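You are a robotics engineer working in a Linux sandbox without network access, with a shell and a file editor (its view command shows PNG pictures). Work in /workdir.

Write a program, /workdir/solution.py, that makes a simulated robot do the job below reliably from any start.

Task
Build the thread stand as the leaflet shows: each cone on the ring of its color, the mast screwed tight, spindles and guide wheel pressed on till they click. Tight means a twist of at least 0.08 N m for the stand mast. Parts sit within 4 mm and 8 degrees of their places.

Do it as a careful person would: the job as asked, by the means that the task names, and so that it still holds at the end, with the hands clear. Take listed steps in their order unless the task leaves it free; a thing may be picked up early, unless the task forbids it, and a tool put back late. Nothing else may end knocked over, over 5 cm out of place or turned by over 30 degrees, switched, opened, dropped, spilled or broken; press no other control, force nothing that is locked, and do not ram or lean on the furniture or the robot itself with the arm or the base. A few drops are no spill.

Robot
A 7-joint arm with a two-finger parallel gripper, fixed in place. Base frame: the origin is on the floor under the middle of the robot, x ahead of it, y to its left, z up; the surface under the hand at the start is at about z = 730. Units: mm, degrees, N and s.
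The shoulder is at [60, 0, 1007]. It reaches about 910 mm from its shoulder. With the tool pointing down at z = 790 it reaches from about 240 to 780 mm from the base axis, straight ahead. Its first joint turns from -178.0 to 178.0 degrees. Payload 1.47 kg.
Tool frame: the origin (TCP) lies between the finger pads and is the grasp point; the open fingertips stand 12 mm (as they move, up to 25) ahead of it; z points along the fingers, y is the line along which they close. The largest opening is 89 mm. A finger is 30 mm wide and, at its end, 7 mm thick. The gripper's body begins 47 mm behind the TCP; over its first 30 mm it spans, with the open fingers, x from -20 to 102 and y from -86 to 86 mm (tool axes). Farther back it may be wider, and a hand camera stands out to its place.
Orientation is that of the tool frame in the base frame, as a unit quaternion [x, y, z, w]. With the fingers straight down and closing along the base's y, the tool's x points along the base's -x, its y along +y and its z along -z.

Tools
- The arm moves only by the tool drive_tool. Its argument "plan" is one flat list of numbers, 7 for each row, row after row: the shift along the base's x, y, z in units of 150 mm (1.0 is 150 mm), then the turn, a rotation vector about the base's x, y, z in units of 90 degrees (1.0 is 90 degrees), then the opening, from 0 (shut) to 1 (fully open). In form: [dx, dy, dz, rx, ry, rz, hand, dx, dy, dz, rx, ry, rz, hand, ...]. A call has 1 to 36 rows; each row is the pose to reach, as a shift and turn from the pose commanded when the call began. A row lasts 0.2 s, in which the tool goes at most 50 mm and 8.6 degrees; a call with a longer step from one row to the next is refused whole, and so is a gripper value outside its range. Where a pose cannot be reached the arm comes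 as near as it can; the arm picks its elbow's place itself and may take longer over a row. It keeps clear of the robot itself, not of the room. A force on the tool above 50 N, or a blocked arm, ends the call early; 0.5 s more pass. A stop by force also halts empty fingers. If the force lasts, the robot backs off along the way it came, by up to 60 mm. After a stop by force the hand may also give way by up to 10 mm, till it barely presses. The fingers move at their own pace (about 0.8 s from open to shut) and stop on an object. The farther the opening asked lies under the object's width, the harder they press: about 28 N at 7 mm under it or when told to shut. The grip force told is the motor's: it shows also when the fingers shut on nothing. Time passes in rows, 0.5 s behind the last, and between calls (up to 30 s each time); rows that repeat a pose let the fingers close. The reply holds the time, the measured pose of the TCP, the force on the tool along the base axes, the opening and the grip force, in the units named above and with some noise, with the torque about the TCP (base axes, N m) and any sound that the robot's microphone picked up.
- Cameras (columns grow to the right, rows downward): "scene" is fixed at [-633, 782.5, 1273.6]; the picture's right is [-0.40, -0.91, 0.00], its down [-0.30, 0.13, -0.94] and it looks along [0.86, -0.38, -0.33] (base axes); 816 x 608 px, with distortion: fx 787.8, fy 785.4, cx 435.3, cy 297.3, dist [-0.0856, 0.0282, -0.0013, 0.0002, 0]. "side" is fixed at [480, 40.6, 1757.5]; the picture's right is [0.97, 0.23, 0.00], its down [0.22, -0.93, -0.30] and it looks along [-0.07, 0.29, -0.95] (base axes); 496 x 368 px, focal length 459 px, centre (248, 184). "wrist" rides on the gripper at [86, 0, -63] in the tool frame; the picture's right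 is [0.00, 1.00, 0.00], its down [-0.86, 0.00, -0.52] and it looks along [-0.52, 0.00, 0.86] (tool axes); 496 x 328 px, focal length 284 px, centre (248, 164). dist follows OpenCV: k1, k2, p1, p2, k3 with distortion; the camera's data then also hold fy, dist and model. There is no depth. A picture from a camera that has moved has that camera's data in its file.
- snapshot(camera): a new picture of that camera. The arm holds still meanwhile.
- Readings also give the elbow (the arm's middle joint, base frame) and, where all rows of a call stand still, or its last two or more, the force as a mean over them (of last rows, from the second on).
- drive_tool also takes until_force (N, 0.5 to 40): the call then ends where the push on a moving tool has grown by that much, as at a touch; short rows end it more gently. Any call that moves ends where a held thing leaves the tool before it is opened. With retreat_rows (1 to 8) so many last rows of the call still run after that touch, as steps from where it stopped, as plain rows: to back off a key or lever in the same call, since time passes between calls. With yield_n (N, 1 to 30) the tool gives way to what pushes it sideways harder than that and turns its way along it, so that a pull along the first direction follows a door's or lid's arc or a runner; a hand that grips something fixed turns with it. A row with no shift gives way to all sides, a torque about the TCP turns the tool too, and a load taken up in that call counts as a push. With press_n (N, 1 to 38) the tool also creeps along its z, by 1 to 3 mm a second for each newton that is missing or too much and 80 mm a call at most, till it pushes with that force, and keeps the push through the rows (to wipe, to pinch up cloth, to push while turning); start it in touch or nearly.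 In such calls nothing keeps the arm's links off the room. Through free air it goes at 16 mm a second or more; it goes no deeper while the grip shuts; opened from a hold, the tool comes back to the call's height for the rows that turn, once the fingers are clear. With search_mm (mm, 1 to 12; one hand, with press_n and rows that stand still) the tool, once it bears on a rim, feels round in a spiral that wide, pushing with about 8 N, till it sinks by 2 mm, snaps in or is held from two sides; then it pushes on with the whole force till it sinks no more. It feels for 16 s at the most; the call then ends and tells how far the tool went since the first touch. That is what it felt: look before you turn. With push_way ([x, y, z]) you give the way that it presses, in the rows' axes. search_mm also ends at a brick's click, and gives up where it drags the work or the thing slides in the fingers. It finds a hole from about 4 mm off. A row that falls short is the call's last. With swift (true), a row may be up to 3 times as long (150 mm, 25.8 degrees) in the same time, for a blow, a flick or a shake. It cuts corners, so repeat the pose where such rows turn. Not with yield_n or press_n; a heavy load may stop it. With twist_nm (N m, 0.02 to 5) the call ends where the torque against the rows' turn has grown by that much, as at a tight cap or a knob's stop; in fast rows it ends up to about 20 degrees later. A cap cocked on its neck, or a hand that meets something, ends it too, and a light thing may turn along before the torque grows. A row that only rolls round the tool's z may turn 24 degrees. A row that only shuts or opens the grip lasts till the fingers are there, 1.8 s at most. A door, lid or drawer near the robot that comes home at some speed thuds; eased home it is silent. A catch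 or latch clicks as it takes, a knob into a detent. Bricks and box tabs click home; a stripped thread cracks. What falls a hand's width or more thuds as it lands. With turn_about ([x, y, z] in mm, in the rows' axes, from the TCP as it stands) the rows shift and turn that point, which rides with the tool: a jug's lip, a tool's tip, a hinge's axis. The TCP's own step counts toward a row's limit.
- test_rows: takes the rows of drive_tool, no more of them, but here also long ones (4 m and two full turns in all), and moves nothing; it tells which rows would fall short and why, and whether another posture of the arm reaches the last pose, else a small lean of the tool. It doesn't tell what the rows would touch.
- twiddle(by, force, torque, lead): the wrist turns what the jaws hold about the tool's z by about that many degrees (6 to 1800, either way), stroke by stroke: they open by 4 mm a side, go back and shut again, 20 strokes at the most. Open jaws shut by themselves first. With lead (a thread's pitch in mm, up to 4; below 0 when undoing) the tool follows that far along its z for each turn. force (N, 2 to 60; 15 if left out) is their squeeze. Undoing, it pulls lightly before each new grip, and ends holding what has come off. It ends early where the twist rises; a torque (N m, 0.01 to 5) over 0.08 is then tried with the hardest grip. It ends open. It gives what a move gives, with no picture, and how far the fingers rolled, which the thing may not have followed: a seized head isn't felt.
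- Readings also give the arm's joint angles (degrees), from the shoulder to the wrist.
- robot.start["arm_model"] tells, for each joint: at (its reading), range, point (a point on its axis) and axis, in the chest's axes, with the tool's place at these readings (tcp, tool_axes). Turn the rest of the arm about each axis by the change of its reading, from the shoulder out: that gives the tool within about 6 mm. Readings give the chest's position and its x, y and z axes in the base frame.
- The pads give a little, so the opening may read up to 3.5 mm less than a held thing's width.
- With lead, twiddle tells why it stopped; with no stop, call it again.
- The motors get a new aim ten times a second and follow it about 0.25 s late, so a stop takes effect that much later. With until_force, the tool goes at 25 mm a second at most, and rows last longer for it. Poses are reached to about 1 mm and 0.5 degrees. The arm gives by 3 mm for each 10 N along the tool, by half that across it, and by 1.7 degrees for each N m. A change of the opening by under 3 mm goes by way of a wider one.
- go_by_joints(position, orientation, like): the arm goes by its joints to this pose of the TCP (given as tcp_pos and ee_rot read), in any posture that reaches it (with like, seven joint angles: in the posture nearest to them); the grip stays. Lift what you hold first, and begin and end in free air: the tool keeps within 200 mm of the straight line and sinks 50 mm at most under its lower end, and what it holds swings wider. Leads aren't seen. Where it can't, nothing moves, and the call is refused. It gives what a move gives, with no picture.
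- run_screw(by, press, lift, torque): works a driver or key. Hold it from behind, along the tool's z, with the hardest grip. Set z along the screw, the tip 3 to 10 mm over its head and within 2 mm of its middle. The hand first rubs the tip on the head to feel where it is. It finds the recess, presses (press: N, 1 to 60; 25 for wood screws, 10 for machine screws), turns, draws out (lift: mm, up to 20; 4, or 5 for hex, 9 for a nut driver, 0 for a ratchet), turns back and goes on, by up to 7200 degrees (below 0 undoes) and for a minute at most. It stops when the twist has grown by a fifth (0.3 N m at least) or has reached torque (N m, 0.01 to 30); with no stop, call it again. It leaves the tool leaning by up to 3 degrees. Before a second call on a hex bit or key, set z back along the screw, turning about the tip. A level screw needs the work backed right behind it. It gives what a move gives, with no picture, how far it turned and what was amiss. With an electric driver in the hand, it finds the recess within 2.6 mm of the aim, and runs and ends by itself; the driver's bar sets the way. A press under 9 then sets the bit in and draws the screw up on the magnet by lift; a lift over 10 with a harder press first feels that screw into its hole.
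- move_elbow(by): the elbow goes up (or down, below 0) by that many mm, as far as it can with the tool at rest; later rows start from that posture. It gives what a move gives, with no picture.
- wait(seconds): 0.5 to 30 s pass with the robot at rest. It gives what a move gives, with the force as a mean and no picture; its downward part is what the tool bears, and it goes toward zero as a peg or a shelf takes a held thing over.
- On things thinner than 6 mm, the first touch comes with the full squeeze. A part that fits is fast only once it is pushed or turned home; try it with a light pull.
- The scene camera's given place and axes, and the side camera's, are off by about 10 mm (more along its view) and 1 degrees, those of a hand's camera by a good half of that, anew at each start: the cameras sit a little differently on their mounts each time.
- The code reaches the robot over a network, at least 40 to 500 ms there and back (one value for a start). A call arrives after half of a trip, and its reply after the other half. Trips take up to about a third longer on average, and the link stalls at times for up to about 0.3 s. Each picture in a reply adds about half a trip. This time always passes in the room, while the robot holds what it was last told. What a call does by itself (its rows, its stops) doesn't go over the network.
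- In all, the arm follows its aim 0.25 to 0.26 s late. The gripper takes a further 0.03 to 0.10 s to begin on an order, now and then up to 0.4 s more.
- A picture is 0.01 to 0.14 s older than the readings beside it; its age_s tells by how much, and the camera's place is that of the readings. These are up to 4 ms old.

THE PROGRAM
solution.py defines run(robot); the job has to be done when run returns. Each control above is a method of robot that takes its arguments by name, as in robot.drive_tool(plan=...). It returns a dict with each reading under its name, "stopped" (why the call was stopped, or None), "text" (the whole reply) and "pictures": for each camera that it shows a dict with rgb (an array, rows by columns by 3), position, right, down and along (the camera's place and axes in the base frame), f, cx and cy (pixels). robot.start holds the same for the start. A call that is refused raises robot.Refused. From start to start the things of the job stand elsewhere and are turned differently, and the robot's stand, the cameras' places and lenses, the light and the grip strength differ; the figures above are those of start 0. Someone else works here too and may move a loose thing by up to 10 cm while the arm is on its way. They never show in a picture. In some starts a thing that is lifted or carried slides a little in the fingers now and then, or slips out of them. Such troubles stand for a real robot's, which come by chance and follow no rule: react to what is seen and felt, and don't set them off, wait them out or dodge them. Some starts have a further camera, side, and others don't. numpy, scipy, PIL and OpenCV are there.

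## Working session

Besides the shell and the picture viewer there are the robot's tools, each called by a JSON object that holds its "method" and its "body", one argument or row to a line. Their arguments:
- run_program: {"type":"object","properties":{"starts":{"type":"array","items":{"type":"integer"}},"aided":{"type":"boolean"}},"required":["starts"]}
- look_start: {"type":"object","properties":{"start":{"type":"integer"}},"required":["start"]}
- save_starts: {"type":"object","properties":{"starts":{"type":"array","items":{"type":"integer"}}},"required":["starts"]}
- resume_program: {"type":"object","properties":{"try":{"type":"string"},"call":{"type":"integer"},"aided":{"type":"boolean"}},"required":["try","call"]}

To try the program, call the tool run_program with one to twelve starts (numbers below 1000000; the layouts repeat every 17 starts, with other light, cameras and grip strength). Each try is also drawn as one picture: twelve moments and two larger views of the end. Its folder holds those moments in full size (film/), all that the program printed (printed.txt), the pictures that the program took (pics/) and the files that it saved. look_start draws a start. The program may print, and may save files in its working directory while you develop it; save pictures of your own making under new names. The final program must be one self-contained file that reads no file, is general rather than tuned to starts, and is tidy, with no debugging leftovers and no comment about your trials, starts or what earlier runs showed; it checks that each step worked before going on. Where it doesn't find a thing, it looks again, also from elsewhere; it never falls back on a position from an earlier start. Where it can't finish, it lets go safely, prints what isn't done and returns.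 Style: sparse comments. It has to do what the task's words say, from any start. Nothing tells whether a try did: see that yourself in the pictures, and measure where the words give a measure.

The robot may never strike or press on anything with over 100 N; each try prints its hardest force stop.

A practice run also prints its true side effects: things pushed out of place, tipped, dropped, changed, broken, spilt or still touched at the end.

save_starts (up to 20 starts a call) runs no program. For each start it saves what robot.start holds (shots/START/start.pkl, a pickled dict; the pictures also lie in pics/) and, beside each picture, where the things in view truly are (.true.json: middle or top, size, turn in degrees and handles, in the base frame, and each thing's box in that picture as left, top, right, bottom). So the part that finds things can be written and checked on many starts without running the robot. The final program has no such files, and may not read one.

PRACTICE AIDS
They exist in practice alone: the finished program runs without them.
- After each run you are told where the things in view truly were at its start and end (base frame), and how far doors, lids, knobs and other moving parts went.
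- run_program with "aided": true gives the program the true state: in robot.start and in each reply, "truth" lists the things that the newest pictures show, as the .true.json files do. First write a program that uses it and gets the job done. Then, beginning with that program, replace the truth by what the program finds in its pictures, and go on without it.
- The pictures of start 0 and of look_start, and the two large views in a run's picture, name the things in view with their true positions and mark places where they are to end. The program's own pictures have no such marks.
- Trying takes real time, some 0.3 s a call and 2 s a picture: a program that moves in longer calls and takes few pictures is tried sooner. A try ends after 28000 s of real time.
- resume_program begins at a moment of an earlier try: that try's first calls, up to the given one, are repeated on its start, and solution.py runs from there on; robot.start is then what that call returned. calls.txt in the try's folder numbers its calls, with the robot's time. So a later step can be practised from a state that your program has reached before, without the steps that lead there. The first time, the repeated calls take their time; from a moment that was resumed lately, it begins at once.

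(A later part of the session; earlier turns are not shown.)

```bash
cd /workdir; cat src/e_plans.py
```

```text
DOWN = np.diag([-1.0, 1, -1])
POLE_PLACE, POLE_RADIUS, BACKBOARD = np.array([-105.0, 204]), 40, 405
Hold = collections.namedtuple("Hold", "cost pose width")
Grasp = collections.namedtuple("Grasp", "cost tool width opening")


class Room:
    """The room beside each point, for whatever comes to it straight from above."""

    CELL, SPAN = 2.0, np.array([700, 500])
    LEVELS = np.r_[-11:39:2, 39:320:5]

    def __init__(self, bench, things, ceiling=-99):
        self.bench = bench
        x, y = np.meshgrid(*(np.arange(-span, span + 1, self.CELL) for span in self.SPAN))
        cells = bench.board.at(np.dstack([x, y, np.zeros_like(x)]))
        along, behind, _ = np.moveaxis((cells - bench.leaflet.p) @ frame(Z, bench.leaflet.R[:, 0]), -1, 0)
        slope = np.radians(LEAFLET_SLOPE)
        card = np.minimum(behind * np.tan(slope), LEAFLET_LENGTH * np.sin(slope))
        heights = np.maximum(np.where((abs(along) < LEAFLET_HALF + 4) & (behind > -4), card, -99), ceiling)
        heights[y > BACKBOARD] = 300
        heights[np.linalg.norm(cells[..., :2] - POLE_PLACE, axis=-1) < POLE_RADIUS] = 999
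        for thing in things:
            points = bench.board.local(thing.points)
            np.maximum.at(heights, self._cells(points), points[:, 2] + BALL)
        self.sides = np.empty((len(self.LEVELS), *heights.shape), np.uint8)
        for sides, level in zip(self.sides, self.LEVELS):
            cells_apart = cv2.distanceTransform((heights < level).astype(np.uint8), cv2.DIST_L2, 5)
            sides[:] = np.minimum(cells_apart, 127) * self.CELL + 0.5

    def _cells(self, points):
        index = np.round((np.clip(points[..., :2], -self.SPAN, self.SPAN) + self.SPAN) / self.CELL).astype(int)
        return index[..., 1], index[..., 0]

    def clearance(self, points, radii, under=2.0):
        """The least room beside each row of balls, with so much kept free under them."""
        local = self.bench.board.local(points)
        layers = np.maximum(np.searchsorted(self.LEVELS, local[..., 2] - radii - under, "right") - 1, 0)
        sides = self.sides[(layers, *self._cells(local))] - BALL - radii
        over_floor = points[..., 2] - radii - self.bench.floor(points, under)
        return np.where(over_floor.min(axis=-1) > 0.6 * under, sides.min(axis=-1), -BALL)

    def crowding(self, tools, gap, under=2.0):
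        """What the lack of room costs for the hand at each pose; infinite where it doesn't fit."""
        balls = hand_balls(round(gap))
        clear = self.clearance(tools.at(balls[:, :3]), balls[:, 3], under)
        return np.where(clear > 1.5, np.maximum(14 / np.maximum(clear, 1.5) - 1, 0), np.inf)

    def arm_clearance(self, joint_points):
        wrist, elbow = joint_points[:, 4:5], joint_points[:, 3:4]
        return self.clearance(wrist + np.array([[0], [0.2], [0.4]]) * (elbow - wrist), 60.0, under=10)


@functools.lru_cache(maxsize=None)
def holds(shape, fine):
    """The ways a part can lie between the fingers, as its pose in the tool's frame, the best first."""
    found, heights = [], np.linspace(0, shape.height, 200)
    depths, asides = ((14, 8, 5, 3, 1.5), (0, 6, -6, 11, -11)) if fine else ((14, 8, 3), (0, 10, -10))
    for lean, (rank, grip), depth, aside in itertools.product(
            range(-150, 151, 5 if fine else 15), enumerate(shape.grips), depths, asides):
        R = turn(Y * lean) @ DOWN
        axis = np.outer(heights - grip, R[:, 2]) + [aside, 0, -depth]
        width = 2 * shape.radius_at(heights[(abs(axis[:, 0]) < 15) & (axis[:, 2] < 0) & (axis[:, 2] > -40)]).max()
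        pose = Pose([aside, 0, fingertip(width) - depth] - R[:, 2] * grip, R)
        found.append(Hold(abs(lean) / 15 + 1.5 * (lean != 0) + 0.5 * rank + 3 / depth + abs(aside) / 7, pose, width))
    return sorted(found, key=lambda hold: hold.cost)


def spins(pose, step):
    return pose @ Pose(R=turn(np.outer(np.arange(0, 360, step), Z)))


def opening_for(width, spare=18):
    return min(width + spare, FULL_OPENING)


def cheapest(costs, choices):
    index = int(np.argmin(costs))
    return float(costs[index]), choices[index]


class Planner:
    """Chooses where the hand goes to look, grip, seat and set down, and its way there."""

    def __init__(self, arm, bench):
        self.arm, self.bench = arm, bench
        self.ceiling, self._rooms = MAST.height + 10, {}

    def room(self, *without):
        things = self.bench.others(*without)
        key = np.concatenate([[self.ceiling], self.bench.leaflet.p] + [thing.pose.p for thing in things]).tobytes()
        if key not in self._rooms:
            self._rooms = {**dict(list(self._rooms.items())[-1:]), key: Room(self.bench, things, self.ceiling)}
        return self._rooms[key]

    def may_fit(self, tools, gap):
        """A quick test that rules out poses in which the hand is in the floor or far out of reach."""
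        corners = tools.at(hand_corners(round(gap)))
        return (corners[..., 2] > self.bench.floor(corners)).all(axis=1) & self.arm.chain.may_reach(tools)

    def strain(self, tools, room, costs, lift=0.0):
        """Adds what the arm's posture costs; infinite where a pose, or one so much above it, is out of reach."""
        costs, open_ones = np.array(costs, float), np.flatnonzero(np.isfinite(costs))
        if len(open_ones):
            tools = tools[open_ones]
            joints, points, reached = self.arm.chain.solve(tools)
            reached &= room.arm_clearance(points) > 10
            if lift and reached.any():
                _, points, reached_above = self.arm.chain.solve(tools.shifted(Z * lift))
                reached &= reached_above & (room.arm_clearance(points) > 10)
            awkward = ramp(abs(joints[:, 6]), 120, 165) + 2 * ramp(abs(joints[:, 5]), 25, 0) + ramp(joints[:, 3], 55, 38)
            travel = np.abs(joints - self.arm.joints).max(axis=1) / 150
            costs[open_ones] += np.where(reached, angle(tools.axis, -Z) / 40 + awkward + travel, np.inf)
        return costs

    def viewpoint(self, point, distance, mount, carried, yaw=None):
        """A pose from which the hand camera shows the point from about that distance."""
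        outward = unit((point - self.arm.chain.shoulder) * [1, 1, 0])
        tools, costs = [], []
        for tilt, spin, extra in itertools.product(range(0, 51, 10), range(-150, 151, 30), (0, 50, 100, 170)):
            R = turn(np.cross(outward, Z) * tilt) @ turn(Z * (bearing(outward) + 180 + spin)) @ DOWN
            ray = R @ mount.R @ unit(np.array([0, -0.2, 1]))
            tools.append(Pose(point - ray * (distance + extra) - R @ mount.p, R))
            costs.append(angle(ray, -Z) / 20 + extra / 25 + (0 if yaw is None else abs(spin - yaw) / 15))
        tools, room, balls = Pose.batch(tools), self.room(*carried), self.moving_balls(carried)
        clear = room.clearance(tools.at(balls[:, :3]), balls[:, 3], under=20)
        return cheapest(self.strain(tools, room, np.where(clear > 20, costs, np.inf)), tools)

    def grasp(self, thing, purposes, barred=(), without=(), fine=False):
        """The best grasp for the first purpose that can be served; a purpose gives a cost for a hold."""
        around, whole = self.room(thing, *without), self.room(*without)
        turns, under = spins(Pose(thing.pose.p, frame(thing.pose.axis, Z)), 15), 1.0 if fine else 2.0

        @functools.lru_cache(maxsize=None)
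        def best_with(hold):
            tools = turns @ hold.pose.inverse()
            tools = tools[self.may_fit(tools, hold.width)]
            costs = around.crowding(tools, hold.width, under)
            tools, costs = tools[np.isfinite(costs)], costs[np.isfinite(costs)]
            if not len(tools):
                return None
            costs[[any(same_pose(tool, other, 6, 8) for other in barred) for tool in tools]] = np.inf
            openings = [opening_for(hold.width, spare) for spare in (18, 10)]
            open_costs = np.array([around.crowding(tools, gap, under) + 0.3 * whole.crowding(tools, gap, under) + extra
                                   for gap, extra in zip(openings, (0, 0.6))])
            costs = self.strain(tools, around, (costs + open_costs.min(axis=0)) / 2, lift=40)
            index = costs.argmin()
            return Grasp(hold.cost + costs[index], tools[index], hold.width, openings[open_costs[:, index].argmin()])

        for purpose in purposes:
            least, best, failures = np.inf, None, collections.Counter()
            for hold in holds(thing.shape, fine):
                lean = round(hold.pose.axis[0], 3), round(hold.pose.axis[2], 3)
                if hold.cost + 2 < least and failures[lean] < 6 and (grasp := best_with(hold)) and grasp.cost < least:
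                    cost = grasp.cost + purpose(hold)
                    failures[lean] += np.isinf(cost)
                    if cost < least:
                        least, best = cost, grasp._replace(cost=cost)
            if best:
                return best
        return None

    def hover(self, grasp):
        """A pose short of the grasp from which the camera shows the part well."""
        tools = Pose.batch([grasp.tool.shifted(Z * up - grasp.tool.axis * back)
                            for back, up in ((75, 0), (65, 25), (50, 55), (25, 85), (0, 110))])
        room = self.room()
        return cheapest(self.strain(tools, room, room.crowding(tools, grasp.opening, 12) + range(len(tools))), tools)

    def seating(self, thing, held, width, seat):
        """The cost of seating a part so held, its turn about its post, and how far over its home it is let go."""
        room, period = self.room(thing), thing.shape.period
        tools = spins(self.bench.base @ seat.home, period) @ held.inverse()
        costs = self.strain(tools, room, np.zeros(len(tools)), lift=seat.entry + 45)
        best = np.inf, 0, 0
        for drop in range(0, seat.drop + 1, 3):
            usable = np.flatnonzero(costs + drop / 40 < best[0])
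            if len(usable):
                lifted = tools[usable].shifted(Z * drop)
                crowding = room.crowding(lifted, width) + room.crowding(lifted, opening_for(width, 14))
                cost, index = cheapest(costs[usable] + crowding / 2 + drop / 40, usable)
                best = min(best, (cost, index * period, drop))
        return best

    def free_spots(self, thing):
        """Roomy places on the board, within easy reach and away from where the thing was."""
        room, reach = self.room(thing), BOARD_HALF - max(thing.shape.radius + 12, 40)
        local = grid(BOARD_HALF[0], 15)
        spots = self.bench.board.at(local[(np.abs(local[:, :2]) < reach).all(axis=1)])
        spots = spots[self.bench.floor(spots, thing.shape.size / 2 + 8) < self.bench.board.p[2] + 1]
        free = room.clearance(spots[:, None] + Z * 5, 0.0)
        merit = np.minimum(free, 90) - np.maximum(abs(np.linalg.norm(spots[:, :2], axis=1) - 550) - 80, 0) / 2
        chosen = []
        for index in np.argsort(-merit):
            if len(chosen) < 6 and free[index] > thing.shape.radius + 10 and all(
                    norm(spots[index] - spot) > 50 for spot in chosen):
                chosen.append(spots[index])
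        return chosen

    def setting_down(self, thing, held, width, upright, highest=6):
        """The cost of setting a held part down on the board, upright or lying with its top toward the robot."""
        shape, room = thing.shape, self.room(thing)
        leans = [lean for lean in shape.leans if 80 < lean < 100]
        if shape is SPINDLE if upright else not leans:
            return np.inf, None
        poses, costs = [], []
        for (rank, spot), yaw in itertools.product(enumerate(self.free_spots(thing)), range(0, 360, 15)):
            for lean in [0] if upright else [leans[0], -leans[0]]:
                poses.append(resting(shape, leaning(lean, yaw), spot, spot[2]))
                costs.append(rank / 4 + (0 if upright else angle(poses[-1].axis, -spot * [1, 1, 0]) / 25))
        if not poses:
            return np.inf, None
        poses, costs = Pose.batch(poses), np.array(costs)
        costs[room.clearance(poses.shifted(Z * 2).at(shape.balls[::3, :3]), BALL) < 8] = np.inf
        for drop in range(0, highest + 1, 3):
            tools = poses.shifted(Z * drop) @ held.inverse()
            usable = np.isfinite(costs) & self.may_fit(tools, width)
            if usable.any():
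                crowding = room.crowding(tools[usable], width) + room.crowding(tools[usable], opening_for(width))
                cost, tool = cheapest(self.strain(tools[usable], room, costs[usable] + crowding / 2, 40), tools[usable])
                if np.isfinite(cost):
                    return cost + drop, tool
        return np.inf, None

    def moving_balls(self, carried):
        balls = [hand_balls(round(max(self.arm.gap, self.arm.opening)))]
        balls += [np.c_[thing.held.at(thing.shape.balls[::2, :3]), thing.shape.balls[::2, 3]] for thing in carried]
        return np.vstack(balls)

    def route(self, goal, carried):
        """Poses that rise, swing by the joints and come straight down on the goal, and the room that they leave."""
        chain, room, balls = self.arm.chain, self.room(*carried), self.moving_balls(carried)
        rises, legs = np.arange(0, 301, 20), []
        for end in (self.arm.aim, goal):
            joints, points, reached = chain.solve(Pose.batch([end.shifted(Z * rise) for rise in rises]))
            reached &= room.arm_clearance(points) > 5
            count = len(rises) if reached[1:].all() else reached[1:].argmin() + 1
            legs.append((joints[:count], (end.at(balls[:, :3])[:, 2] - balls[:, 3]).min() + rises[:count]))
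        legs[0][0][:, 6] = self.arm.joints[6] + wrap(legs[0][0][:, 6] - self.arm.joints[6])
        lowest = max(lows[0] for _, lows in legs)
        if norm((goal.p - self.arm.aim.p)[:2]) > 90:
            lowest = max(lowest, self.bench.board.p[2] + CONES["blue"].height + 20)
        best = -np.inf, None
        for arch, level in itertools.product((0, 7, 16), lowest + np.arange(0, 241, 24)):
            up, down = (min(np.searchsorted(lows, level - 0.1), len(lows) - 1) for _, lows in legs)
            tools, points = self._swing(legs[0][0][up], legs[1][0][down], arch)
            clear = min(room.clearance(tools.at(balls[:, :3]), balls[:, 3], under=12).min(),
                        room.arm_clearance(points).min())
            if clear > best[0]:
                start, end = self.arm.aim.shifted(Z * rises[up]), goal.shifted(Z * rises[down])
                rows = (straight(self.arm.aim, start) + [start]) * bool(up) + list(tools)[3:-1:3]
                best = clear, rows + [end] + ([end] + straight(end, goal)) * bool(down) + [goal]
            if clear > 18:
                break
        return best

    def _swing(self, first, last, arch):
        """Poses a third of a row apart between two postures, with the arm raised by the arch midway."""
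        def postures(shares):
            raised = arch * np.sin(np.pi * shares) ** 0.7
            return first + np.outer(shares, last - first) + np.outer(raised, [0, -1, 0, 0, 0, 1, 0])

        shares = np.linspace(0, 0.9999, 60)
        tools = self.arm.chain.forward(postures(shares))[0]
        turns = Rotation.from_matrix(tools.R[1:] @ tools.R[:-1].transpose(0, 2, 1)).magnitude()
        steps = np.maximum(np.linalg.norm(np.diff(tools.p, axis=0), axis=1) / 43, np.degrees(turns) / 7.5)
        rows = np.r_[0, np.cumsum(steps + 1e-6)]
        shares = np.interp(np.linspace(0, rows[-1], 3 * int(rows[-1]) + 4), rows, shares)
        return self.arm.chain.forward(postures(shares))[::2]
```

```bash
cd /workdir; sed -n 1,270p src/f_job.py
```

```text
# entry: how far over its home a part meets its post. drop: how far over its home it may be let go.
Seat = collections.namedtuple("Seat", "shape home entry drop tolerance")


def seats():
    """Each part's place on the base, in the leaflet's order."""
    stations = [STATIONS[colour] for colour in ("blue", "green", "gold")]
    cones = [CONES[colour] for colour in ("blue", "green", "gold")]
    top, on_pad, on_cone = SPINDLE.height - SPINDLE_PIN, PAD.height, PAD.height + cones[0].height
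    return ([Seat(SPINDLE, Pose(at - Z * SPINDLE_PIN), SPINDLE_PIN, 0, 0.5) for at in stations]
            + [Seat(PAD, Pose(at), top, 90, 1.0) for at in stations]
            + [Seat(HOLDER, Pose(at + Z * on_pad), top - on_pad, 75, 0.6) for at in stations]
            + [Seat(cone, Pose(at + Z * on_pad), top - on_pad, 24, 1.2) for cone, at in zip(cones, stations)]
            + [Seat(RETAINER, Pose(at + Z * on_cone), top - on_cone, 6, 0.6) for at in stations]
            + [Seat(MAST, Pose(Z * 4), 13, 0, 0.6), Seat(WHEEL, Pose(Z * 181.7), 13, 0, 0.6)])


SEATS = seats()
COUNTS = collections.Counter(seat.shape for seat in SEATS)
SEARCH_ORDER = (*CONES.values(), HOLDER, PAD, MAST, SPINDLE, WHEEL, RETAINER)
SURVEY = ((-90, -130), (-290, -130), (-290, 60), (-290, 230), (-90, 150), (100, 150), (310, 130), (310, -130), (100, -130))
# Where to try when a part bears on its post's end: across the fingers, and along their line.
NUDGES = ((0, 0), (0, 0), (1.5, 0), (-1.5, 0), (0, 1.5), (0, -1.5), (3, 0), (-3, 0), (1.8, 1.8), (-1.8, -1.8),
          (1.8, -1.8), (-1.8, 1.8), (4.5, 0), (-4.5, 0))
SHOWN, TIGHT = 0.3, 0.15


class Setback(Exception):
    """A step went wrong and has to be begun afresh."""


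class Slip(Setback):
    """The part has left the fingers."""


class Unfinished(Exception):
    """The job can't go on."""


def between_fingers(shape, held):
    """The held pose with the part's axis midway between the fingers, where they put it."""
    axis = held.axis * [1, 0, 1]
    return Pose(held.p * [1, 0, 1], frame(axis, held.R[:, 0] if shape is WHEEL else np.cross(Y, axis)))


class Worker:
    """Moves the hand about the bench, and keeps what is known of the bench up to date."""

    def __init__(self, robot):
        self.robot, self.arm = robot, Arm(robot)
        hand = Pose(self.arm.tool.p, self.arm.chain.tool.R)
        self.mount = self.stated_mount = hand.inverse() @ camera_pose(robot.start["pictures"]["wrist"])
        self.bench = self.planner = None
        self.white, self.carried = 1.0, []
        self.watching = self.base_moved = False

    def travel(self, goal):
        for attempt in range(2):
            if attempt or abs(self.arm.joints[2]) > 45:
                self.rise_to(self.bench.board.p[2] + MAST.height + 70)
                self.arm.unwind()
            clear, poses = self.planner.route(goal, self.carried)
            if clear < 3:
                raise Setback("there is no clear way for the hand")
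            if self.arm.can_follow(poses):
                arrived = self.arm.follow(poses)
                self.check_grip()
                if arrived:
                    return
                if "force" in (self.arm.stopped or ""):
                    raise Setback("the hand met something on its way")
        raise Setback("the arm can't get there")

    def rise(self, by, step=30.0):
        self.arm.move(self.arm.aim.shifted(Z * by), step, settle=0)
        self.check_grip()

    def rise_to(self, height):
        balls = self.planner.moving_balls(self.carried)
        lowest = (self.arm.aim.at(balls[:, :3])[:, 2] - balls[:, 3]).min()
        if lowest < height:
            self.rise(height - lowest)

    def check_grip(self):
        for thing in self.carried:
            thing.pose = self.arm.tool @ thing.held
            if self.arm.gap < 0.6 * thing.width:
                self.carried, thing.lost, thing.views = [], True, []
                self.arm.set_opening(opening_for(thing.width))
                raise Slip(f"the {thing.shape.name} slipped out of the fingers")

    def picture(self):
        picture = self.robot.snapshot(camera="wrist")["pictures"]["wrist"]
        hand = camera_pose(picture) @ self.stated_mount.inverse()
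        view = View(picture, hand @ self.mount, self.white, hand, self.arm.gap)
        if self.watching:
            self.watch(view)
        return view

    def look(self, point, distance, yaw=None):
        if not self.carried:
            self.arm.opening = 0
        cost, pose = self.planner.viewpoint(point, distance, self.mount, self.carried, yaw)
        if not np.isfinite(cost):
            raise Setback("the camera can't get to see there")
        self.travel(pose)
        return self.picture()

    def watch(self, view):
        """Notes where a picture shows that the base or a loose thing is no longer where it was."""
        bench = self.bench
        for thing in bench.loose():
            others = bench.others(thing)
            if (thing not in self.carried and not thing.stayed and not thing.perched
                    and in_sight(thing.shape, thing.pose, view, others, 400) > 0.75):
                thing.lost = scan(thing.shape, thing.pose, grid(3, 1.5), [view], others).max() < 0.2
        if in_sight(BASE, bench.base, view, bench.others(), 330) > 0.3:
            base = fit(BASE, bench.base, [view], bench.others(), slack=(1, 1, 0.01, 0.01, 0.01, 0.7))
            self.base_moved |= not same_pose(base, bench.base, 1.3, 1.2) or match(BASE, base, [view], bench.others()) < SHOWN

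    def set_bench(self, base, ceiling):
        self.bench = Bench(base)
        self.planner = Planner(self.arm, self.bench)
        self.planner.ceiling = ceiling

    def find_base(self):
        """Looks where the first pictures suggest, then all round, till the rings show."""
        height, ahead = TABLE_HEIGHT + BOARD_HEIGHT + BASE_HEIGHT, np.array([400, 100])
        guesses = [find_rings(View(picture, camera_pose(picture)), height, ahead, 600)
                   for picture in self.robot.start["pictures"].values()]
        guesses = [pose for score, pose in sorted(guesses, key=lambda pair: -pair[0]) if score > 0.15]
        guesses += [Pose(heading(way) * 550 + Z * height, turn(Z * way)) for way in (0, 35, 70, -35, -70)]
        for guess in guesses:
            self.set_bench(guess, ceiling=265)
            with contextlib.suppress(Setback):
                view = self.look(guess.p, 420)
                score, base = find_rings(view, height, guess.p, 330)
                if score > 0.55:
                    white = np.median(sample(view.rgb, view.project(base.at(circle(0, 70, 3, 60)[0]))[None])[0], axis=0)
                    self.white = white / white.mean()
                    return self.set_bench(base, ceiling=MAST.height + 10)
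        raise Unfinished("the base wasn't found")

    def calibrate(self, views):
        """Finds the hand camera's true mount, and with it the base, from views of the rings."""
        self.mount, base, miss = calibrate(views, self.mount, self.bench.base, self.bench.others())
        if miss > 0.6:
            raise Setback("the views of the base don't agree")
        self.bench.move_base(base)

    def get_bearings(self):
        bench = self.bench
        rings = [self.look(bench.base.p, 310, yaw) for yaw in (0, 120, -120)]
        found = [find_rings(view, bench.base.p[2], bench.base.p, 150)[1] for view in rings]
        bench.base = Pose(np.mean([base.p for base in found], axis=0), found[0].R)
        self.calibrate(rings)
        self.set_bench(bench.base, self.planner.ceiling)
        views = rings + self.survey()
        self.bench.locate_fixtures(views)
        if not self.identify(SEARCH_ORDER, views):
            views += self.survey(90)
            self.identify(SEARCH_ORDER, views, fallen=True)
        self.planner.ceiling = -99
        self.calibrate(rings + [self.look(self.bench.base.p, 170, yaw) for yaw in (-90, 90)])
        for view in views:
            view.camera = view.hand @ self.mount
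        self.watching = True

    def survey(self, yaw=None):
        views = []
        for place in SURVEY:
            with contextlib.suppress(Setback):
                views.append(self.look(self.bench.board.at([*place, 0]), 360, yaw))
        return views

    def identify(self, shapes, views, centre=None, fallen=False):
        """Adds the missing things of those shapes that the views show; True if none is missing then."""
        bench, complete = self.bench, True
        centre, reach = (bench.board.p, 520) if centre is None else (centre, 200)
        for shape in shapes:
            missing = COUNTS[shape] - sum(thing.shape is shape for thing in bench.others())
            if missing:
                found = bench.search(shape, missing, views, centre, reach, fallen)[:missing]
                found = [thing for thing in found if thing.score > shape.sure]
                bench.things += found
                bench.locate_rack()
                complete &= len(found) == missing
        return complete

    def relocate_base(self):
        bench = self.bench
        views = [self.look(bench.base.p, 290, yaw) for yaw in (60, -60)]
        guesses = [bench.base] + [find_rings(view, bench.base.p[2], bench.base.p, 180)[1] for view in views]
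        found = []
        for guess in guesses:
            for spans in ((12, 6), (4, 2, 2)):
                bench.move_base(guess)
                guess = fit(BASE, guess, views, bench.others(), slack=(9, 9, 0.01, 0.01, 0.01, 9), spans=spans)
            found.append((match(BASE, guess, views, bench.others()), guess))
        score, base = max(found, key=lambda pair: pair[0])
        bench.move_base(base if score > SHOWN else guesses[0])
        self.base_moved = score <= SHOWN
        if self.base_moved:
            raise Setback("the base doesn't show where it was")

    def catch_up(self, needed):
        """Looks for whatever has moved: near where it was, and for a needed shape then all over the table."""
        bench = self.bench
        if self.base_moved:
            self.relocate_base()
        for thing in [thing for thing in bench.things if thing.lost]:
            place = np.r_[thing.middle[:2], bench.board.p[2]]
            views = [self.look(place, 330, yaw) for yaw in (60, -60)]
            bench.things.remove(thing)
            if self.identify([thing.shape], views, place) or self.identify([thing.shape], views, place, fallen=True):
                bench.things[-1].stayed = norm(bench.things[-1].middle - thing.middle) < 5
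        for yaw in (None, 90, -90):
            if not bench.loose(needed):
                self.identify([needed], self.survey(yaw), fallen=True)
        if not bench.loose(needed):
            raise Unfinished(f"the {needed.name} wasn't found")

    def inspect(self, thing):
        """Fits a thing afresh to a picture from close by."""
        bench, shape, view = self.bench, thing.shape, self.picture()
        alone, joint = (bench.examine(shape, thing.middle, views, bench.others(thing))
                        for views in ([view], [view] + thing.views))
        thing.lost = match(shape, joint.pose, [view], bench.others(thing)) < max(shape.sure, alone.score - 0.15)
        if thing.lost:
            raise Setback(f"the {shape.name} isn't where it was")
        thing.pose = alone.pose if max(alone.pose.tilt, joint.pose.tilt) < 1 else joint.pose
        thing.views = joint.views

    def measure(self, thing):
        """Finds how the part lies in the fingers now; it is likelier to have slid down than up."""
        view, shape = self.picture(), thing.shape
        hand, grip = view.hand, Z * (fingertip(view.gap) - 7)
        shifts = np.vstack([grid(13.5, 1.5)[:, [0, 2, 1]] + Y * side for side in (-1.2, 0, 1.2)]) @ hand.R.T
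        doubts = np.linalg.norm(shifts, axis=1) / 200 + shifts[:, 2].clip(0) / 80
        trials = []
        for pitch in np.arange(-40, 41, 2 if shape.size > 60 else 5):
            pose = hand @ thing.held.turned(Y * pitch, grip)
            scores = scan(shape, pose, shifts, [view]) - doubts
            trials.append((scores.max() - abs(pitch) / 500, pose.shifted(shifts[scores.argmax()])))
        poses = [hand @ thing.held, max(trials, key=lambda pair: pair[0])[1]]
        if shape in (HOLDER, RETAINER):
            poses.append(reversed_end_for_end(shape, poses[0]))
        poses = [fit(shape, pose, [view], slack=(2, 1.5, 1, 0.4, 4, 15), axes=hand.R, about=hand.at(grip))
                 for pose in poses]
        scores = [match(shape, pose, [view]) - doubt for pose, doubt in zip(poses, (0, 0.05, 0.1))]
        if max(scores) > 0.2:
            held = hand.inverse() @ poses[np.argmax(scores)]
            thing.held = Pose(held.p, between_fingers(shape, held).R)


class Builder(Worker):
    """Fetches the parts and seats them."""

    def __init__(self, robot):
        super().__init__(robot)
        self.done, self.barred = 0, []

    def build(self):
        self.find_base()
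        self.persist(self.get_bearings, 3)
        for seat in SEATS:
            self.barred = []
            self.persist(functools.partial(self.install, seat), 12)
```

```bash
cd /workdir; sed -n 270,520p src/f_job.py
```

```text
            self.persist(functools.partial(self.install, seat), 12)
            self.done += 1

    def persist(self, step, attempts):
        """Repeats a step till it doesn't give False."""
        for _ in range(attempts):
            try:
                if step() is not False:
                    return
            except (Setback, self.robot.Refused) as trouble:
                print(f"Trying again: {trouble}.")
                with contextlib.suppress(Setback, self.robot.Refused):
                    self.rise(60, step=15)
        raise Unfinished("a step kept failing")

    def install(self, seat):
        """One go at a part: True if it is home then. The go may also just stand it up or clear its way."""
        thing = self.carried[0] if self.carried else self.fetch(seat)
        try:
            if thing.shape is not seat.shape or not self.deliver(thing, seat):
                self.set_down(thing)
        except Slip as slip:
            print(f"Trying again: {slip}.")
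            self.rise(70)
        near = norm((thing.pose.p - self.bench.base.at(seat.home.p))[:2]) < 30
        return bool(thing.shape is seat.shape and near and self.confirm(thing, seat))

    def grasp_for(self, thing, seat, without=(), fine=False):
        """A grasp to seat the thing from, else one to stand it up from, else one to lay it down better."""
        planner = self.planner
        purposes = [lambda hold: planner.setting_down(thing, hold.pose, hold.width, True)[0],
                    lambda hold: planner.setting_down(thing, hold.pose, hold.width, False)[0]]
        if thing.shape is seat.shape:
            purposes.insert(0, lambda hold: planner.seating(thing, hold.pose, hold.width, seat)[0])
        return planner.grasp(thing, purposes, self.barred, without, fine)

    def choose(self, seat):
        """The part to fetch and its grasp; where none can be gripped, a loose thing that is in the way."""
        bench = self.bench
        things = sorted(bench.loose(seat.shape), key=lambda thing: (not thing.perched, thing.pose.tilt // 10,
                                                                    -self.elbow_room(thing)))
        for fine in (False, True):
            for thing in things:
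                if grasp := self.grasp_for(thing, seat, fine=fine):
                    return thing, grasp
            for thing in things:
                near = [other for other in bench.loose() if other.shape not in (SPINDLE, seat.shape)
                        and other.distance(thing.middle) < 200]
                if near and self.grasp_for(thing, seat, near, fine):
                    for other in sorted(near, key=lambda other: other.distance(thing.middle)):
                        if grasp := self.grasp_for(other, seat, fine=fine):
                            return other, grasp
        raise Unfinished(f"the hand can't get at the {seat.shape.name}")

    def elbow_room(self, thing):
        return min(other.distance(thing.middle) for other in self.bench.others(thing))

    def fetch(self, seat):
        self.catch_up(seat.shape)
        thing, grasp = self.choose(seat)
        if not thing.perched:
            self.arm.opening = grasp.opening
            cost, hover = self.planner.hover(grasp)
            if np.isfinite(cost):
                self.travel(hover)
            else:
                self.look(thing.middle, 200)
            self.inspect(thing)
            if self.base_moved or any(other.lost for other in self.bench.things):
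                raise Setback("something nearby has moved")
            if not (grasp := self.grasp_for(thing, seat) or self.grasp_for(thing, seat, fine=True)):
                raise Setback(f"the {thing.shape.name} can't be gripped as it lies")
        self.pick(thing, grasp)
        return thing

    def pick(self, thing, grasp):
        arm = self.arm
        arm.opening = grasp.opening
        tips = grasp.tool.at(hand_balls(round(grasp.opening))[:, :3])[:, 2].min()
        self.barred.append(grasp.tool)
        self.travel(grasp.tool.shifted(Z * max(25, thing.points[:, 2].max() - tips + 14)))
        if not arm.lower(grasp.tool) and arm.tool.p[2] > grasp.tool.p[2] + 2:
            thing.lost = True
            raise Setback(f"the fingers met something over the {thing.shape.name}")
        arm.align(grasp.tool, Z * fingertip(grasp.width), 1.0, 0.8)
        arm.set_opening(0)
        if abs(arm.gap - grasp.width) > 3.5:
            arm.set_opening(grasp.opening)
            thing.lost = True
            raise Setback(f"the fingers didn't close on the {thing.shape.name} as they should")
        self.barred.pop()
        thing.held = between_fingers(thing.shape, arm.tool.inverse() @ thing.pose)
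        thing.width, thing.views, thing.perched, thing.stayed = arm.gap, [], False, False
        self.carried = [thing]
        self.rise(30, step=8)

    def release(self, rise):
        (thing,), self.carried = self.carried, []
        thing.pose = self.arm.tool @ thing.held
        self.arm.set_opening(opening_for(thing.width, 14))
        self.rise(rise)

    def set_down(self, thing):
        for highest, upright in itertools.product((9, 30), (True, False)):
            cost, tool = self.planner.setting_down(thing, thing.held, thing.width, upright, highest)
            if np.isfinite(cost):
                break
        else:
            raise Unfinished(f"there is no place to set the {thing.shape.name} down")
        place, held = tool @ thing.held, thing.held
        self.travel(tool.shifted(Z * 35))
        self.measure(thing)
        if not same_pose(held, thing.held, 5, 8):
            raise Setback(f"the {thing.shape.name} has shifted in the fingers")
        if thing.shape.size > 40:
            tool = place @ thing.held.inverse()
        self.arm.move(tool.shifted(Z * 20))
        self.arm.lower(tool.shifted(Z * 2))
        self.arm.press(2, rows=6)
        self.check_grip()
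        self.release(70)

    def deliver(self, thing, seat):
        """Carries the part to its seat and leaves it there; False if it can't be seated from this hold."""
        for _ in range(4):
            cost, spin, drop = self.planner.seating(thing, thing.held, thing.width, seat)
            if not np.isfinite(cost):
                return False
            home, held = seat.home @ Pose(R=turn(Z * spin)), thing.held
            self.travel(self.tool_over(thing, home, seat.entry + 22))
            self.measure(thing)
            if self.base_moved:
                self.relocate_base()
            elif same_pose(held, thing.held, 5, 5):
                break
        self.enter(thing, seat, home)
        if thing.shape is MAST:
            self.screw(thing, home)
        elif not thing.fastened:
            self.arm.lower(self.arm.aim.shifted(Z * (max(drop, 2) - self.height_over(thing, home))))
            if thing.shape in CONES.values():
                self.arm.align(self.tool_over(thing, home, max(drop, 2)), thing.held.p, 0.8)
            if drop == 0:
                self.arm.press(5, rows=5)
        self.check_grip()
        self.release(max(50, seat.entry + 15 - drop))
        return True

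    def tool_over(self, thing, home, height):
        return (self.bench.base @ home).shifted(Z * height) @ thing.held.inverse()

    def height_over(self, thing, home):
        return (self.arm.tool @ thing.held).p[2] - self.bench.base.at(home.p)[2]

    def enter(self, thing, seat, home):
        """Gets the part onto its post or into its hole, and presses it till it clicks if it is to click."""
        arm, clicks = self.arm, thing.shape in (SPINDLE, WHEEL)
        for across, along in NUDGES:
            line = arm.aim.R[:, 1]
            goal = self.tool_over(thing, home, seat.entry + 4).shifted(line * along + unit(np.cross(line, Z)) * across)
            if arm.move(goal, step=6, until_force=4):
                arm.align(goal, thing.held.p, seat.tolerance)
            self.check_grip()
            thing.fastened = arm.press(8 if clicks else 5, rows=10) and clicks
            sunk = seat.entry - self.height_over(thing, home)
            for force in (14, 22) if clicks and sunk > 3 else ():
                if force < 20 or not thing.fastened:
                    thing.fastened |= arm.press(force, rows=5)
            self.check_grip()
            if thing.fastened if clicks else sunk > min(10, seat.entry - 8):
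                return
            if not clicks or sunk < 8:
                thing.held = thing.held.shifted(thing.held.axis * sunk)
            self.rise(max(sunk, 0) + 22, step=5)
            self.measure(thing)
            if self.base_moved:
                break
        raise Setback(f"the {thing.shape.name} didn't go onto its place")

    def screw(self, thing, home):
        """Screws the mast tight if it lies along the tool's axis; else it is left standing, to be gripped anew."""
        arm = self.arm
        if angle(thing.held.axis, -Z) > 2.5 or abs(thing.held.at(Z * MAST.grips[0])[0]) > 2:
            return
        start = self.height_over(thing, home)
        for _ in range(4):
            arm.twiddle(1440, TIGHT)
            if arm.stopped:
                break
        thing.fastened = "torque" in (arm.stopped or "") and start - self.height_over(thing, home) > 3
        if not thing.fastened:
            arm.twiddle(-1800, 2 * TIGHT)

    def confirm(self, thing, seat):
        """Looks whether the part is home. If it is on its post short of that, it is perched, else lost."""
        bench, shape, views = self.bench, thing.shape, []
        thing.perched, thing.lost, lifts = True, False, np.outer(np.arange(-2, seat.entry + 4, 0.5), Z)
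        for yaw in (None, 60, -60):
            thing.pose = home = bench.base @ seat.home
            views.append(self.picture() if yaw is None else self.look(home.at(shape.middle), 220, yaw))
            if self.base_moved:
                self.relocate_base()
                views, home = views[-1:], bench.base @ seat.home
            scores = scan(shape, home, lifts, views, bench.others(thing)) - lifts[:, 2].clip(0, 8) / 200
            pose = home.shifted(lifts[scores.argmax()])
            if len(views) > 1:
                pose = fit(shape, pose, views, bench.others(thing), slack=(2, 2, 4, 1, 1, 15), spans=(3, 2))
            thing.pose, thing.lost = pose, match(shape, pose, views, bench.others(thing)) < SHOWN
            if not thing.lost and pose.p[2] < home.p[2] + 3 and (thing.fastened or shape not in (SPINDLE, MAST, WHEEL)):
                thing.home, thing.perched = seat.home, False
                return True
        if thing.fastened and shape is MAST:
            raise Unfinished("the mast is tight, but doesn't show at its height")
        thing.fastened = False
        return False

    def withdraw(self):
        """Sets down what is still held, and takes the hand clear of everything."""
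        if self.bench is None:
            return
        with contextlib.suppress(Setback, Unfinished, self.robot.Refused):
            for thing in self.carried:
                self.set_down(thing)
        with contextlib.suppress(Setback, self.robot.Refused):
            if self.carried:
                self.arm.lower(self.arm.aim.shifted(Z * (TABLE_HEIGHT - self.carried[0].points[:, 2].min())))
                self.release(60)
            self.rise_to(self.bench.base.p[2] + 280)


def run(robot):
    builder = Builder(robot)
    try:
        builder.build()
    except Unfinished as reason:
        left = ", ".join(seat.shape.name for seat in SEATS[builder.done:])
        print(f"Not finished: {reason}. Still to be fitted: {left}.")
    builder.withdraw()
```

```bash
cd /workdir; cat tmp/rp.py tmp/t7.py tmp/tail.py tmp/tr.sh tmp/st.py tmp/ed.py tmp/t8.py; ls runs | tail -20
```

```text
import sys;sys.path.insert(0,'/workdir/tmp')
import head,json,glob,re,cv2,numpy as np,pickle,os
np.set_printoptions(precision=1,suppress=True,linewidth=200)
S=head.load();Z=S.Z;Pose=S.Pose;SH={s.name:s for s in S.SEARCH_ORDER}
def pic(f):
    d=json.load(open(f.replace('.png','.json')));d['rgb']=cv2.imread(f)[...,::-1].copy()
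    for a,b in(('f','fx'),('f','focal')):
        if a not in d and b in d: d[a]=d[b]
    return d
class Run:
    def __init__(s,name):
        s.dir='/workdir/runs/'+name;s.files=sorted(glob.glob(s.dir+'/pics/*_wrist.png'),key=lambda f:int(os.path.basename(f).split('_')[0]))
        s.trace=open(s.dir+'/trace.txt').read().split('\n');s.gap={};gap=89
        for l in s.trace:
            if m:=re.search(r' gap ([\d.]+) J3',l): gap=float(m.group(1))
            if m:=re.search(r'  pic (\d+) ',l): s.gap[int(m.group(1))]=gap
        s.ev=pickle.load(open(s.dir+'/events.pkl','rb')) if os.path.exists(s.dir+'/events.pkl') else None
        if s.ev: s.stated=Pose(*s.ev['stated']);s.mount=Pose(*s.ev['mount']);s.white=s.ev['white'];return
        st=pickle.load(open('/workdir/shots/%d/start.pkl'%(int(name.split('start')[1])%17),'rb'))
        s.stated=Pose(st['tcp_pos'],S.Chain(st).tool.R).inverse()@S.camera_pose(st['pictures']['wrist'])
        l=[l for l in s.trace if 'calibrated' in l][-1];a,b=[np.array(x.split(),float) for x in re.findall(r'\[([^\]]*)\]',l)[:2]]
        s.mount=Pose(s.stated.at(a),S.turn(b)@s.stated.R);s.white=1.
    def view(s,n,mount=None):
        p=pic(s.files[n]);hand=S.camera_pose(p)@s.stated.inverse();v=S.View(p,hand@(mount or s.mount),s.white,hand,s.gap.get(n,89));v.n=n;return v
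def draw(view,items,scale=2,crop=None):
    im=cv2.resize(np.clip(view.rgb,0,255).astype(np.uint8),None,fx=scale,fy=scale,interpolation=cv2.INTER_CUBIC)[...,::-1].copy()
    for shape,pose,col in items:
        for q in view.project(shape.outline(pose,view.camera.p)[0]): cv2.circle(im,tuple(np.round(((q+.5)*scale-.5)*16).astype(int)),16,col,-1,cv2.LINE_AA,4)
    if crop is not None:
        c=((view.project(crop[0])+.5)*scale).astype(int);r=crop[1]*scale;im=cv2.copyMakeBorder(im,r,r,r,r,cv2.BORDER_CONSTANT);c=c.clip(0,np.array(im.shape[1::-1])-2*r);im=im[c[1]:c[1]+2*r,c[0]:c[0]+2*r]
    return im
def held(x,z,lean): return Pose([x,0,z],S.frame(np.array([np.sin(np.radians(lean)),0,-np.cos(np.radians(lean))])))

def bench(r,e):
    P=lambda x:None if x is None else Pose(*x)
    b=S.Bench(P(e['base']));b.board,b.rack,b.leaflet=P(e['board']),P(e['rack']),P(e['leaflet'])
    for t in e['things']:
        th=S.Thing(SH[t['name']],P(t['pose']));th.held,th.home,th.lost,th.perched,th.fastened,th.width,th.vn=P(t['held']),P(t['home']),t['lost'],t['perched'],t['fastened'],t['width'],t['views'];b.things.append(th)
    return b
def builder(r,e):
    import types
    b=S.Builder.__new__(S.Builder);st=pickle.load(open('/workdir/shots/0/start.pkl','rb'))
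    b.arm=S.Arm(types.SimpleNamespace(start={**st,'stopped':None,'text':''}));b.arm.joints=e['joints'];b.arm.aim=b.arm.tool=Pose(*e['aim']);b.barred=[];b.carried=[];b.base_moved=b.watching=False;b.done=e['done'];b.mount=r.mount
    b.bench=bench(r,e);b.planner=S.Planner(b.arm,b.bench);b.planner.ceiling=-99;return b
from rp import *
from scipy.optimize import least_squares
np.set_printoptions(precision=2)
def cal(views,others,mount,base):
    def model(x): return mount@Pose(x[:3],S.turn(x[3:6])),base.turned(Z*x[8],base.p).shifted([*x[6:8],0])
    def misses(x,c):
        cam,pose=model(x)
        for v in views: v.camera=v.hand@cam
        r=np.concatenate([((v.project(pose.at(l))-e)*n).sum(1)*w for v,l,n,e,w in found]);return np.r_[np.sign(r)*c*np.sqrt(np.log1p((r/c)**2)),x[:3]/10,x[3:6]]
    x=np.zeros(9)
    for span in(6,3,2):
        cam,pose=model(x)
        for v in views: v.camera=v.hand@cam
        found=[(v,*v.edges('vivid',S.visible_outline(S.BASE,pose,v,o),span)) for v,o in zip(views,others)];found=[(v,pose.local(p),*r) for v,p,*r in found]
        x=least_squares(misses,x,x_scale='jac',args=(span/4,)).x
    return *model(x),np.median(abs(misses(x,.5)))
for name in sys.argv[1:]:
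    r=Run(name);E=r.ev['list'];base=Pose(*E[0]['base']);V=[];O=[];K=[]
    for n in range(1,E[0]['pic']+1):
        v=r.view(n)
        if S.in_sight(S.BASE,base,v,[],480)>.5: V.append(v);O.append([]);K.append('survey')
    for e in E:
        if e['kind'] in('measure','inspect','confirm') and e['done']<12:
            v=r.view(e['pic']+1);b=bench(r,e)
            if e['kind']=='confirm': b.things[e['index']].pose=base@S.SEATS[e['done']].home
            if S.in_sight(S.BASE,base,v,b.others(),400)>.3: V.append(v);O.append(b.others());K.append(e['kind']+str(e['done']))
    def show(base): return [S.fit(S.BASE,base,[v],o,slack=(3,3,.01,.01,.01,3)) for v,o in zip(V,O)]
    A=show(base);m,b2,res=cal(V,O,r.mount,base);Bq=show(b2)
    print(name,'run',(r.stated.inverse()@r.mount).p,S.turn_between(r.stated.R,r.mount.R),base.p,round(S.bearing(base.R[:,0]),2),'\n all',(r.stated.inverse()@m).p,S.turn_between(r.stated.R,m.R),b2.p,round(S.bearing(b2.R[:,0]),2),'res %.3f'%res)
    f=lambda p,b:'(%4.1f %4.1f %4.1f)'%(*(p.p-b.p)[:2],S.bearing((b.inverse()@p).R[:,0]))
    print(' | '.join('%s%s%s'%(k[0]+k[7:],f(a,base),f(b,b2)) for k,a,b in list(zip(K,A,Bq))[::2]))


# ---- development tail
import pickle as _pk, traceback as _tb, time as _time
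_log = open('trace.txt', 'w')
_clock = [0.0, 0, 0]
def _say(*a):
    _log.write('%6.1f #%d ' % (_clock[0], _clock[1]) + ' '.join(str(x) for x in a) + '\n'); _log.flush()
def _f(p):
    return '[%.1f %.1f %.1f] tilt %.1f@%d' % (*p.p, p.tilt, bearing(p.axis))
def _h(p):
    return '[%.1f %.1f %.1f] lean %.1f' % (*p.p, np.degrees(np.arctan2(p.axis[0], -p.axis[2])))
class _Proxy:
    def __init__(s, r): s.r, s.start, s.Refused = r, r.start, r.Refused
    def __getattr__(s, name):
        def call(**k):
            who = '<'.join([f.name for f in _tb.extract_stack() if f.name not in ('call', 'inner', '<listcomp>', '<genexpr>')][::-1][:4])
            try: out = getattr(s.r, name)(**k)
            except s.Refused as e:
                _say('  REFUSED', name, e); raise
            _clock[1] += 1; _clock[0] = out.get('clock', _clock[0]) or _clock[0]
            if name == 'snapshot': _clock[2] += 1; _say('  pic', _clock[2], who)
            elif name == 'test_rows':
                if 'would fall short' in out: _say('  TEST', out.get('text', '')[:400])
            else:
                heard = [l for l in out['text'].split('\n') if 'heard' in l or 'reach' in l]
                _say('  ', name[:5], len(k.get('plan', [])) // 7, {a: b for a, b in k.items() if a not in ('plan', 'push_way', 'position', 'orientation', 'like')} or '', who, out['tcp_pos'], 'F', out['contact_force'], 'gap', out['finger_gap'], 'J3 %d J7 %d' % (out['joint angles'][2], out['joint angles'][6]), out['stopped'] or '', heard or '')
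            return out
        return call
def _hook(cls, name, after, before=None):
    old = getattr(cls, name)
    def inner(s, *a, **k):
        t = _time.process_time()
        if before: before(s, *a, **k)
        try: out = old(s, *a, **k)
        except (Setback, Unfinished) as e:
            _say('!!', name, type(e).__name__, e); raise
        after(s, out, *a, **k)
        return out
    setattr(cls, name, inner)
def _things(s):
    _say('base', _f(s.bench.base), 'yaw %.1f' % bearing(s.bench.base.R[:, 0]), 'board', _f(s.bench.board), 'yaw %.1f' % bearing(s.bench.board.R[:, 0]), 'leaflet', _f(s.bench.leaflet))
    for t in s.bench.things: _say('   thing', t.shape.name, _f(t.pose), 'mid', t.middle.round(1), 'score %.2f' % t.score)
def _state(s, seat):
    b = s.bench
    _say('==== install', s.done, seat.shape.name)
_hook(Worker, 'get_bearings', lambda s, o: _things(s))
_hook(Worker, 'calibrate', lambda s, o, v: _say('calibrated', (s.stated_mount.inverse() @ s.mount).p.round(1), turn_between(s.stated_mount.R, s.mount.R).round(2), 'base', _f(s.bench.base), 'yaw %.1f' % bearing(s.bench.base.R[:, 0])))
_hook(Worker, 'inspect', lambda s, o, t: _say('inspected', t.shape.name, _f(t.pose), 'mid', t.middle.round(1)))
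_hook(Worker, 'measure', lambda s, o, t: _say('measured', _h(t.held)), lambda s, t: _say('held    ', _h(t.held)))
_hook(Worker, 'relocate_base', lambda s, o: _say('RELOCATED base', _f(s.bench.base), 'yaw %.1f' % bearing(s.bench.base.R[:, 0])))
_hook(Worker, 'catch_up', lambda s, o, n: None, lambda s, n: [_say('LOST', t.shape.name, _f(t.pose)) for t in s.bench.things if t.lost])
_hook(Worker, 'identify', lambda s, o, sh, *a, **k: _say('identify', [x.name for x in sh], k, o, [(t.shape.name, _f(t.pose), round(t.score, 2)) for t in s.bench.things[-1:]]))
_hook(Builder, 'install', lambda s, o, seat: _say('installed', o), _state)
_hook(Builder, 'pick', lambda s, o, t, g: _say('picked', t.shape.name, 'cost %.1f width %.1f gap %.1f tool tilt %d' % (g.cost, g.width, t.width, angle(g.tool.axis, -Z)), _h(t.held)))
_hook(Builder, 'set_down', lambda s, o, t: _say('SET DOWN', t.shape.name, _f(t.pose)))
_hook(Builder, 'confirm', lambda s, o, t, seat: _say('confirm', o, 'lift %.1f' % (t.pose.p[2] - s.bench.base.at(seat.home.p)[2]), 'lost', t.lost))
_hook(Planner, 'seating', lambda s, o, *a: None)
_ev = {'list': []}
def _pp(p): return None if p is None else (p.p, p.R)
def _event(kind):
    def before(s, thing=None, *a, **k):
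        b = s.bench
        _ev.update(stated=_pp(s.stated_mount), mount=_pp(s.mount), white=s.white)
        _ev['list'].append(dict(kind=kind, call=_clock[1], pic=_clock[2], base=_pp(b.base), board=_pp(b.board), rack=_pp(b.rack), leaflet=_pp(b.leaflet), done=s.done,
            joints=s.arm.joints, aim=_pp(s.arm.aim), index=b.things.index(thing) if thing in b.things else None,
            things=[dict(name=t.shape.name, pose=_pp(t.pose), held=_pp(t.held), home=_pp(t.home), lost=t.lost, perched=t.perched, fastened=t.fastened, width=t.width, views=[v.n for v in t.views]) for t in b.things]))
        _pk.dump(_ev, open('events.pkl', 'wb'))
    return before
for _c, _n in ((Worker, 'inspect'), (Worker, 'measure'), (Worker, 'catch_up'), (Builder, 'confirm'), (Builder, 'choose'), (Builder, 'pick'), (Builder, 'set_down'), (Builder, 'withdraw')):
    _hook(_c, _n, lambda *a, **k: None, _event(_n))
_old_init = View.__init__
def _init(s, *a, **k):
    _old_init(s, *a, **k); s.n = _clock[2]
View.__init__ = _init
_run = run
def run(robot):
    t = _time.process_time()
    try: _run(_Proxy(robot))
    except Exception:
        _say(_tb.format_exc()); print('EXCEPTION', _tb.format_exc()[-600:])
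    _say('cpu', _time.process_time() - t)
#!/bin/bash
# tr.sh run [from-regex to-regex] : trace without the moves
grep -v '^ *[0-9.]* #[0-9]*    *\(drive\|pic\)' /workdir/runs/$1/trace.txt | grep -v '!! install\| held  ' | sed 's/np.float64//g; s/  */ /g' | cut -c1-${W:-170}
import re,sys,glob,numpy as np
for f in sys.argv[1:]:
    print(f);prev=None;out=[]
    for l in open(f+'/trace.txt'):
        if '==== install' in l: out.append('\n '+l.split('install')[1].strip()+':')
        m=re.search(r'\[([-\d.]+), ([-\d.]+), ([-\d.]+)\] F \[([-\d.]+), ([-\d.]+), ([-\d.]+)\]',l)
        if 'measured' in l and 'stopped' not in l: out.append('m'+re.search(r'\[(\S+) ',l).group(1)+'/'+l.split()[-1])
        if m:
            v=np.array(m.groups(),float)
            if 'align<enter' in l: out.append('a')
            if 'press<enter' in l and 'drive 10' in l: d=v[:3]-prev[:3];out.append('P(%.1f,%.1f,%.0f|%.0f,%.0f,%.0f)'%(*d,*v[3:]))
            if 'snap' in l: out.append('snap')
            prev=v
        if 'confirm True' in l or 'confirm False' in l: out.append(l.split('confirm')[1].split('lost')[0].strip())
    print(' '.join(out))
def sub(p,a,b,n=1):
    s=open(p).read();assert s.count(a)>=1,(p,a[:50]);open(p,'w').write(s.replace(a,b) if n==0 else s.replace(a,b,n))
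def between(p,a,b,new):
    s=open(p).read();i=s.index(a);j=s.index(b,i);open(p,'w').write(s[:i]+new+s[j:])
A,B,C,D,E,F=['/workdir/src/'+x for x in('a_geometry.py','b_arm.py','c_pictures.py','d_bench.py','e_plans.py','f_job.py')]
from rp import *
r=Run(sys.argv[1]);ims=[];done=set(map(int,sys.argv[2].split(',')));E=r.ev['list']
for k,e in enumerate(E):
    if e['kind']=='measure' and e['done'] in done and len(ims)<int(sys.argv[3]):
        v=r.view(e['pic']+1);t=e['things'][e['index']];a=Pose(*t['held']);b=Pose(*E[k+1]['things'][e['index']]['held']);sh=SH[t['name']];c=(v.hand.at(a.at(sh.middle*.4)),int(sys.argv[4]));sc=round(130/c[1])
        ims.append(np.vstack([draw(v,[],sc,c),draw(v,[(sh,v.hand@a,(0,255,0)),(sh,v.hand@b,(0,0,255))],sc,c)]))
cv2.imwrite('/tmp/o.png',np.hstack(ims))
010_start0
010_start1
010_start10
010_start11
010_start12
010_start13
010_start14
010_start2
010_start4
010_start6
010_start7
010_start9
011_start0
011_start1
011_start4
011_start5
012_start1
012_start13
012_start3
012_start5
```

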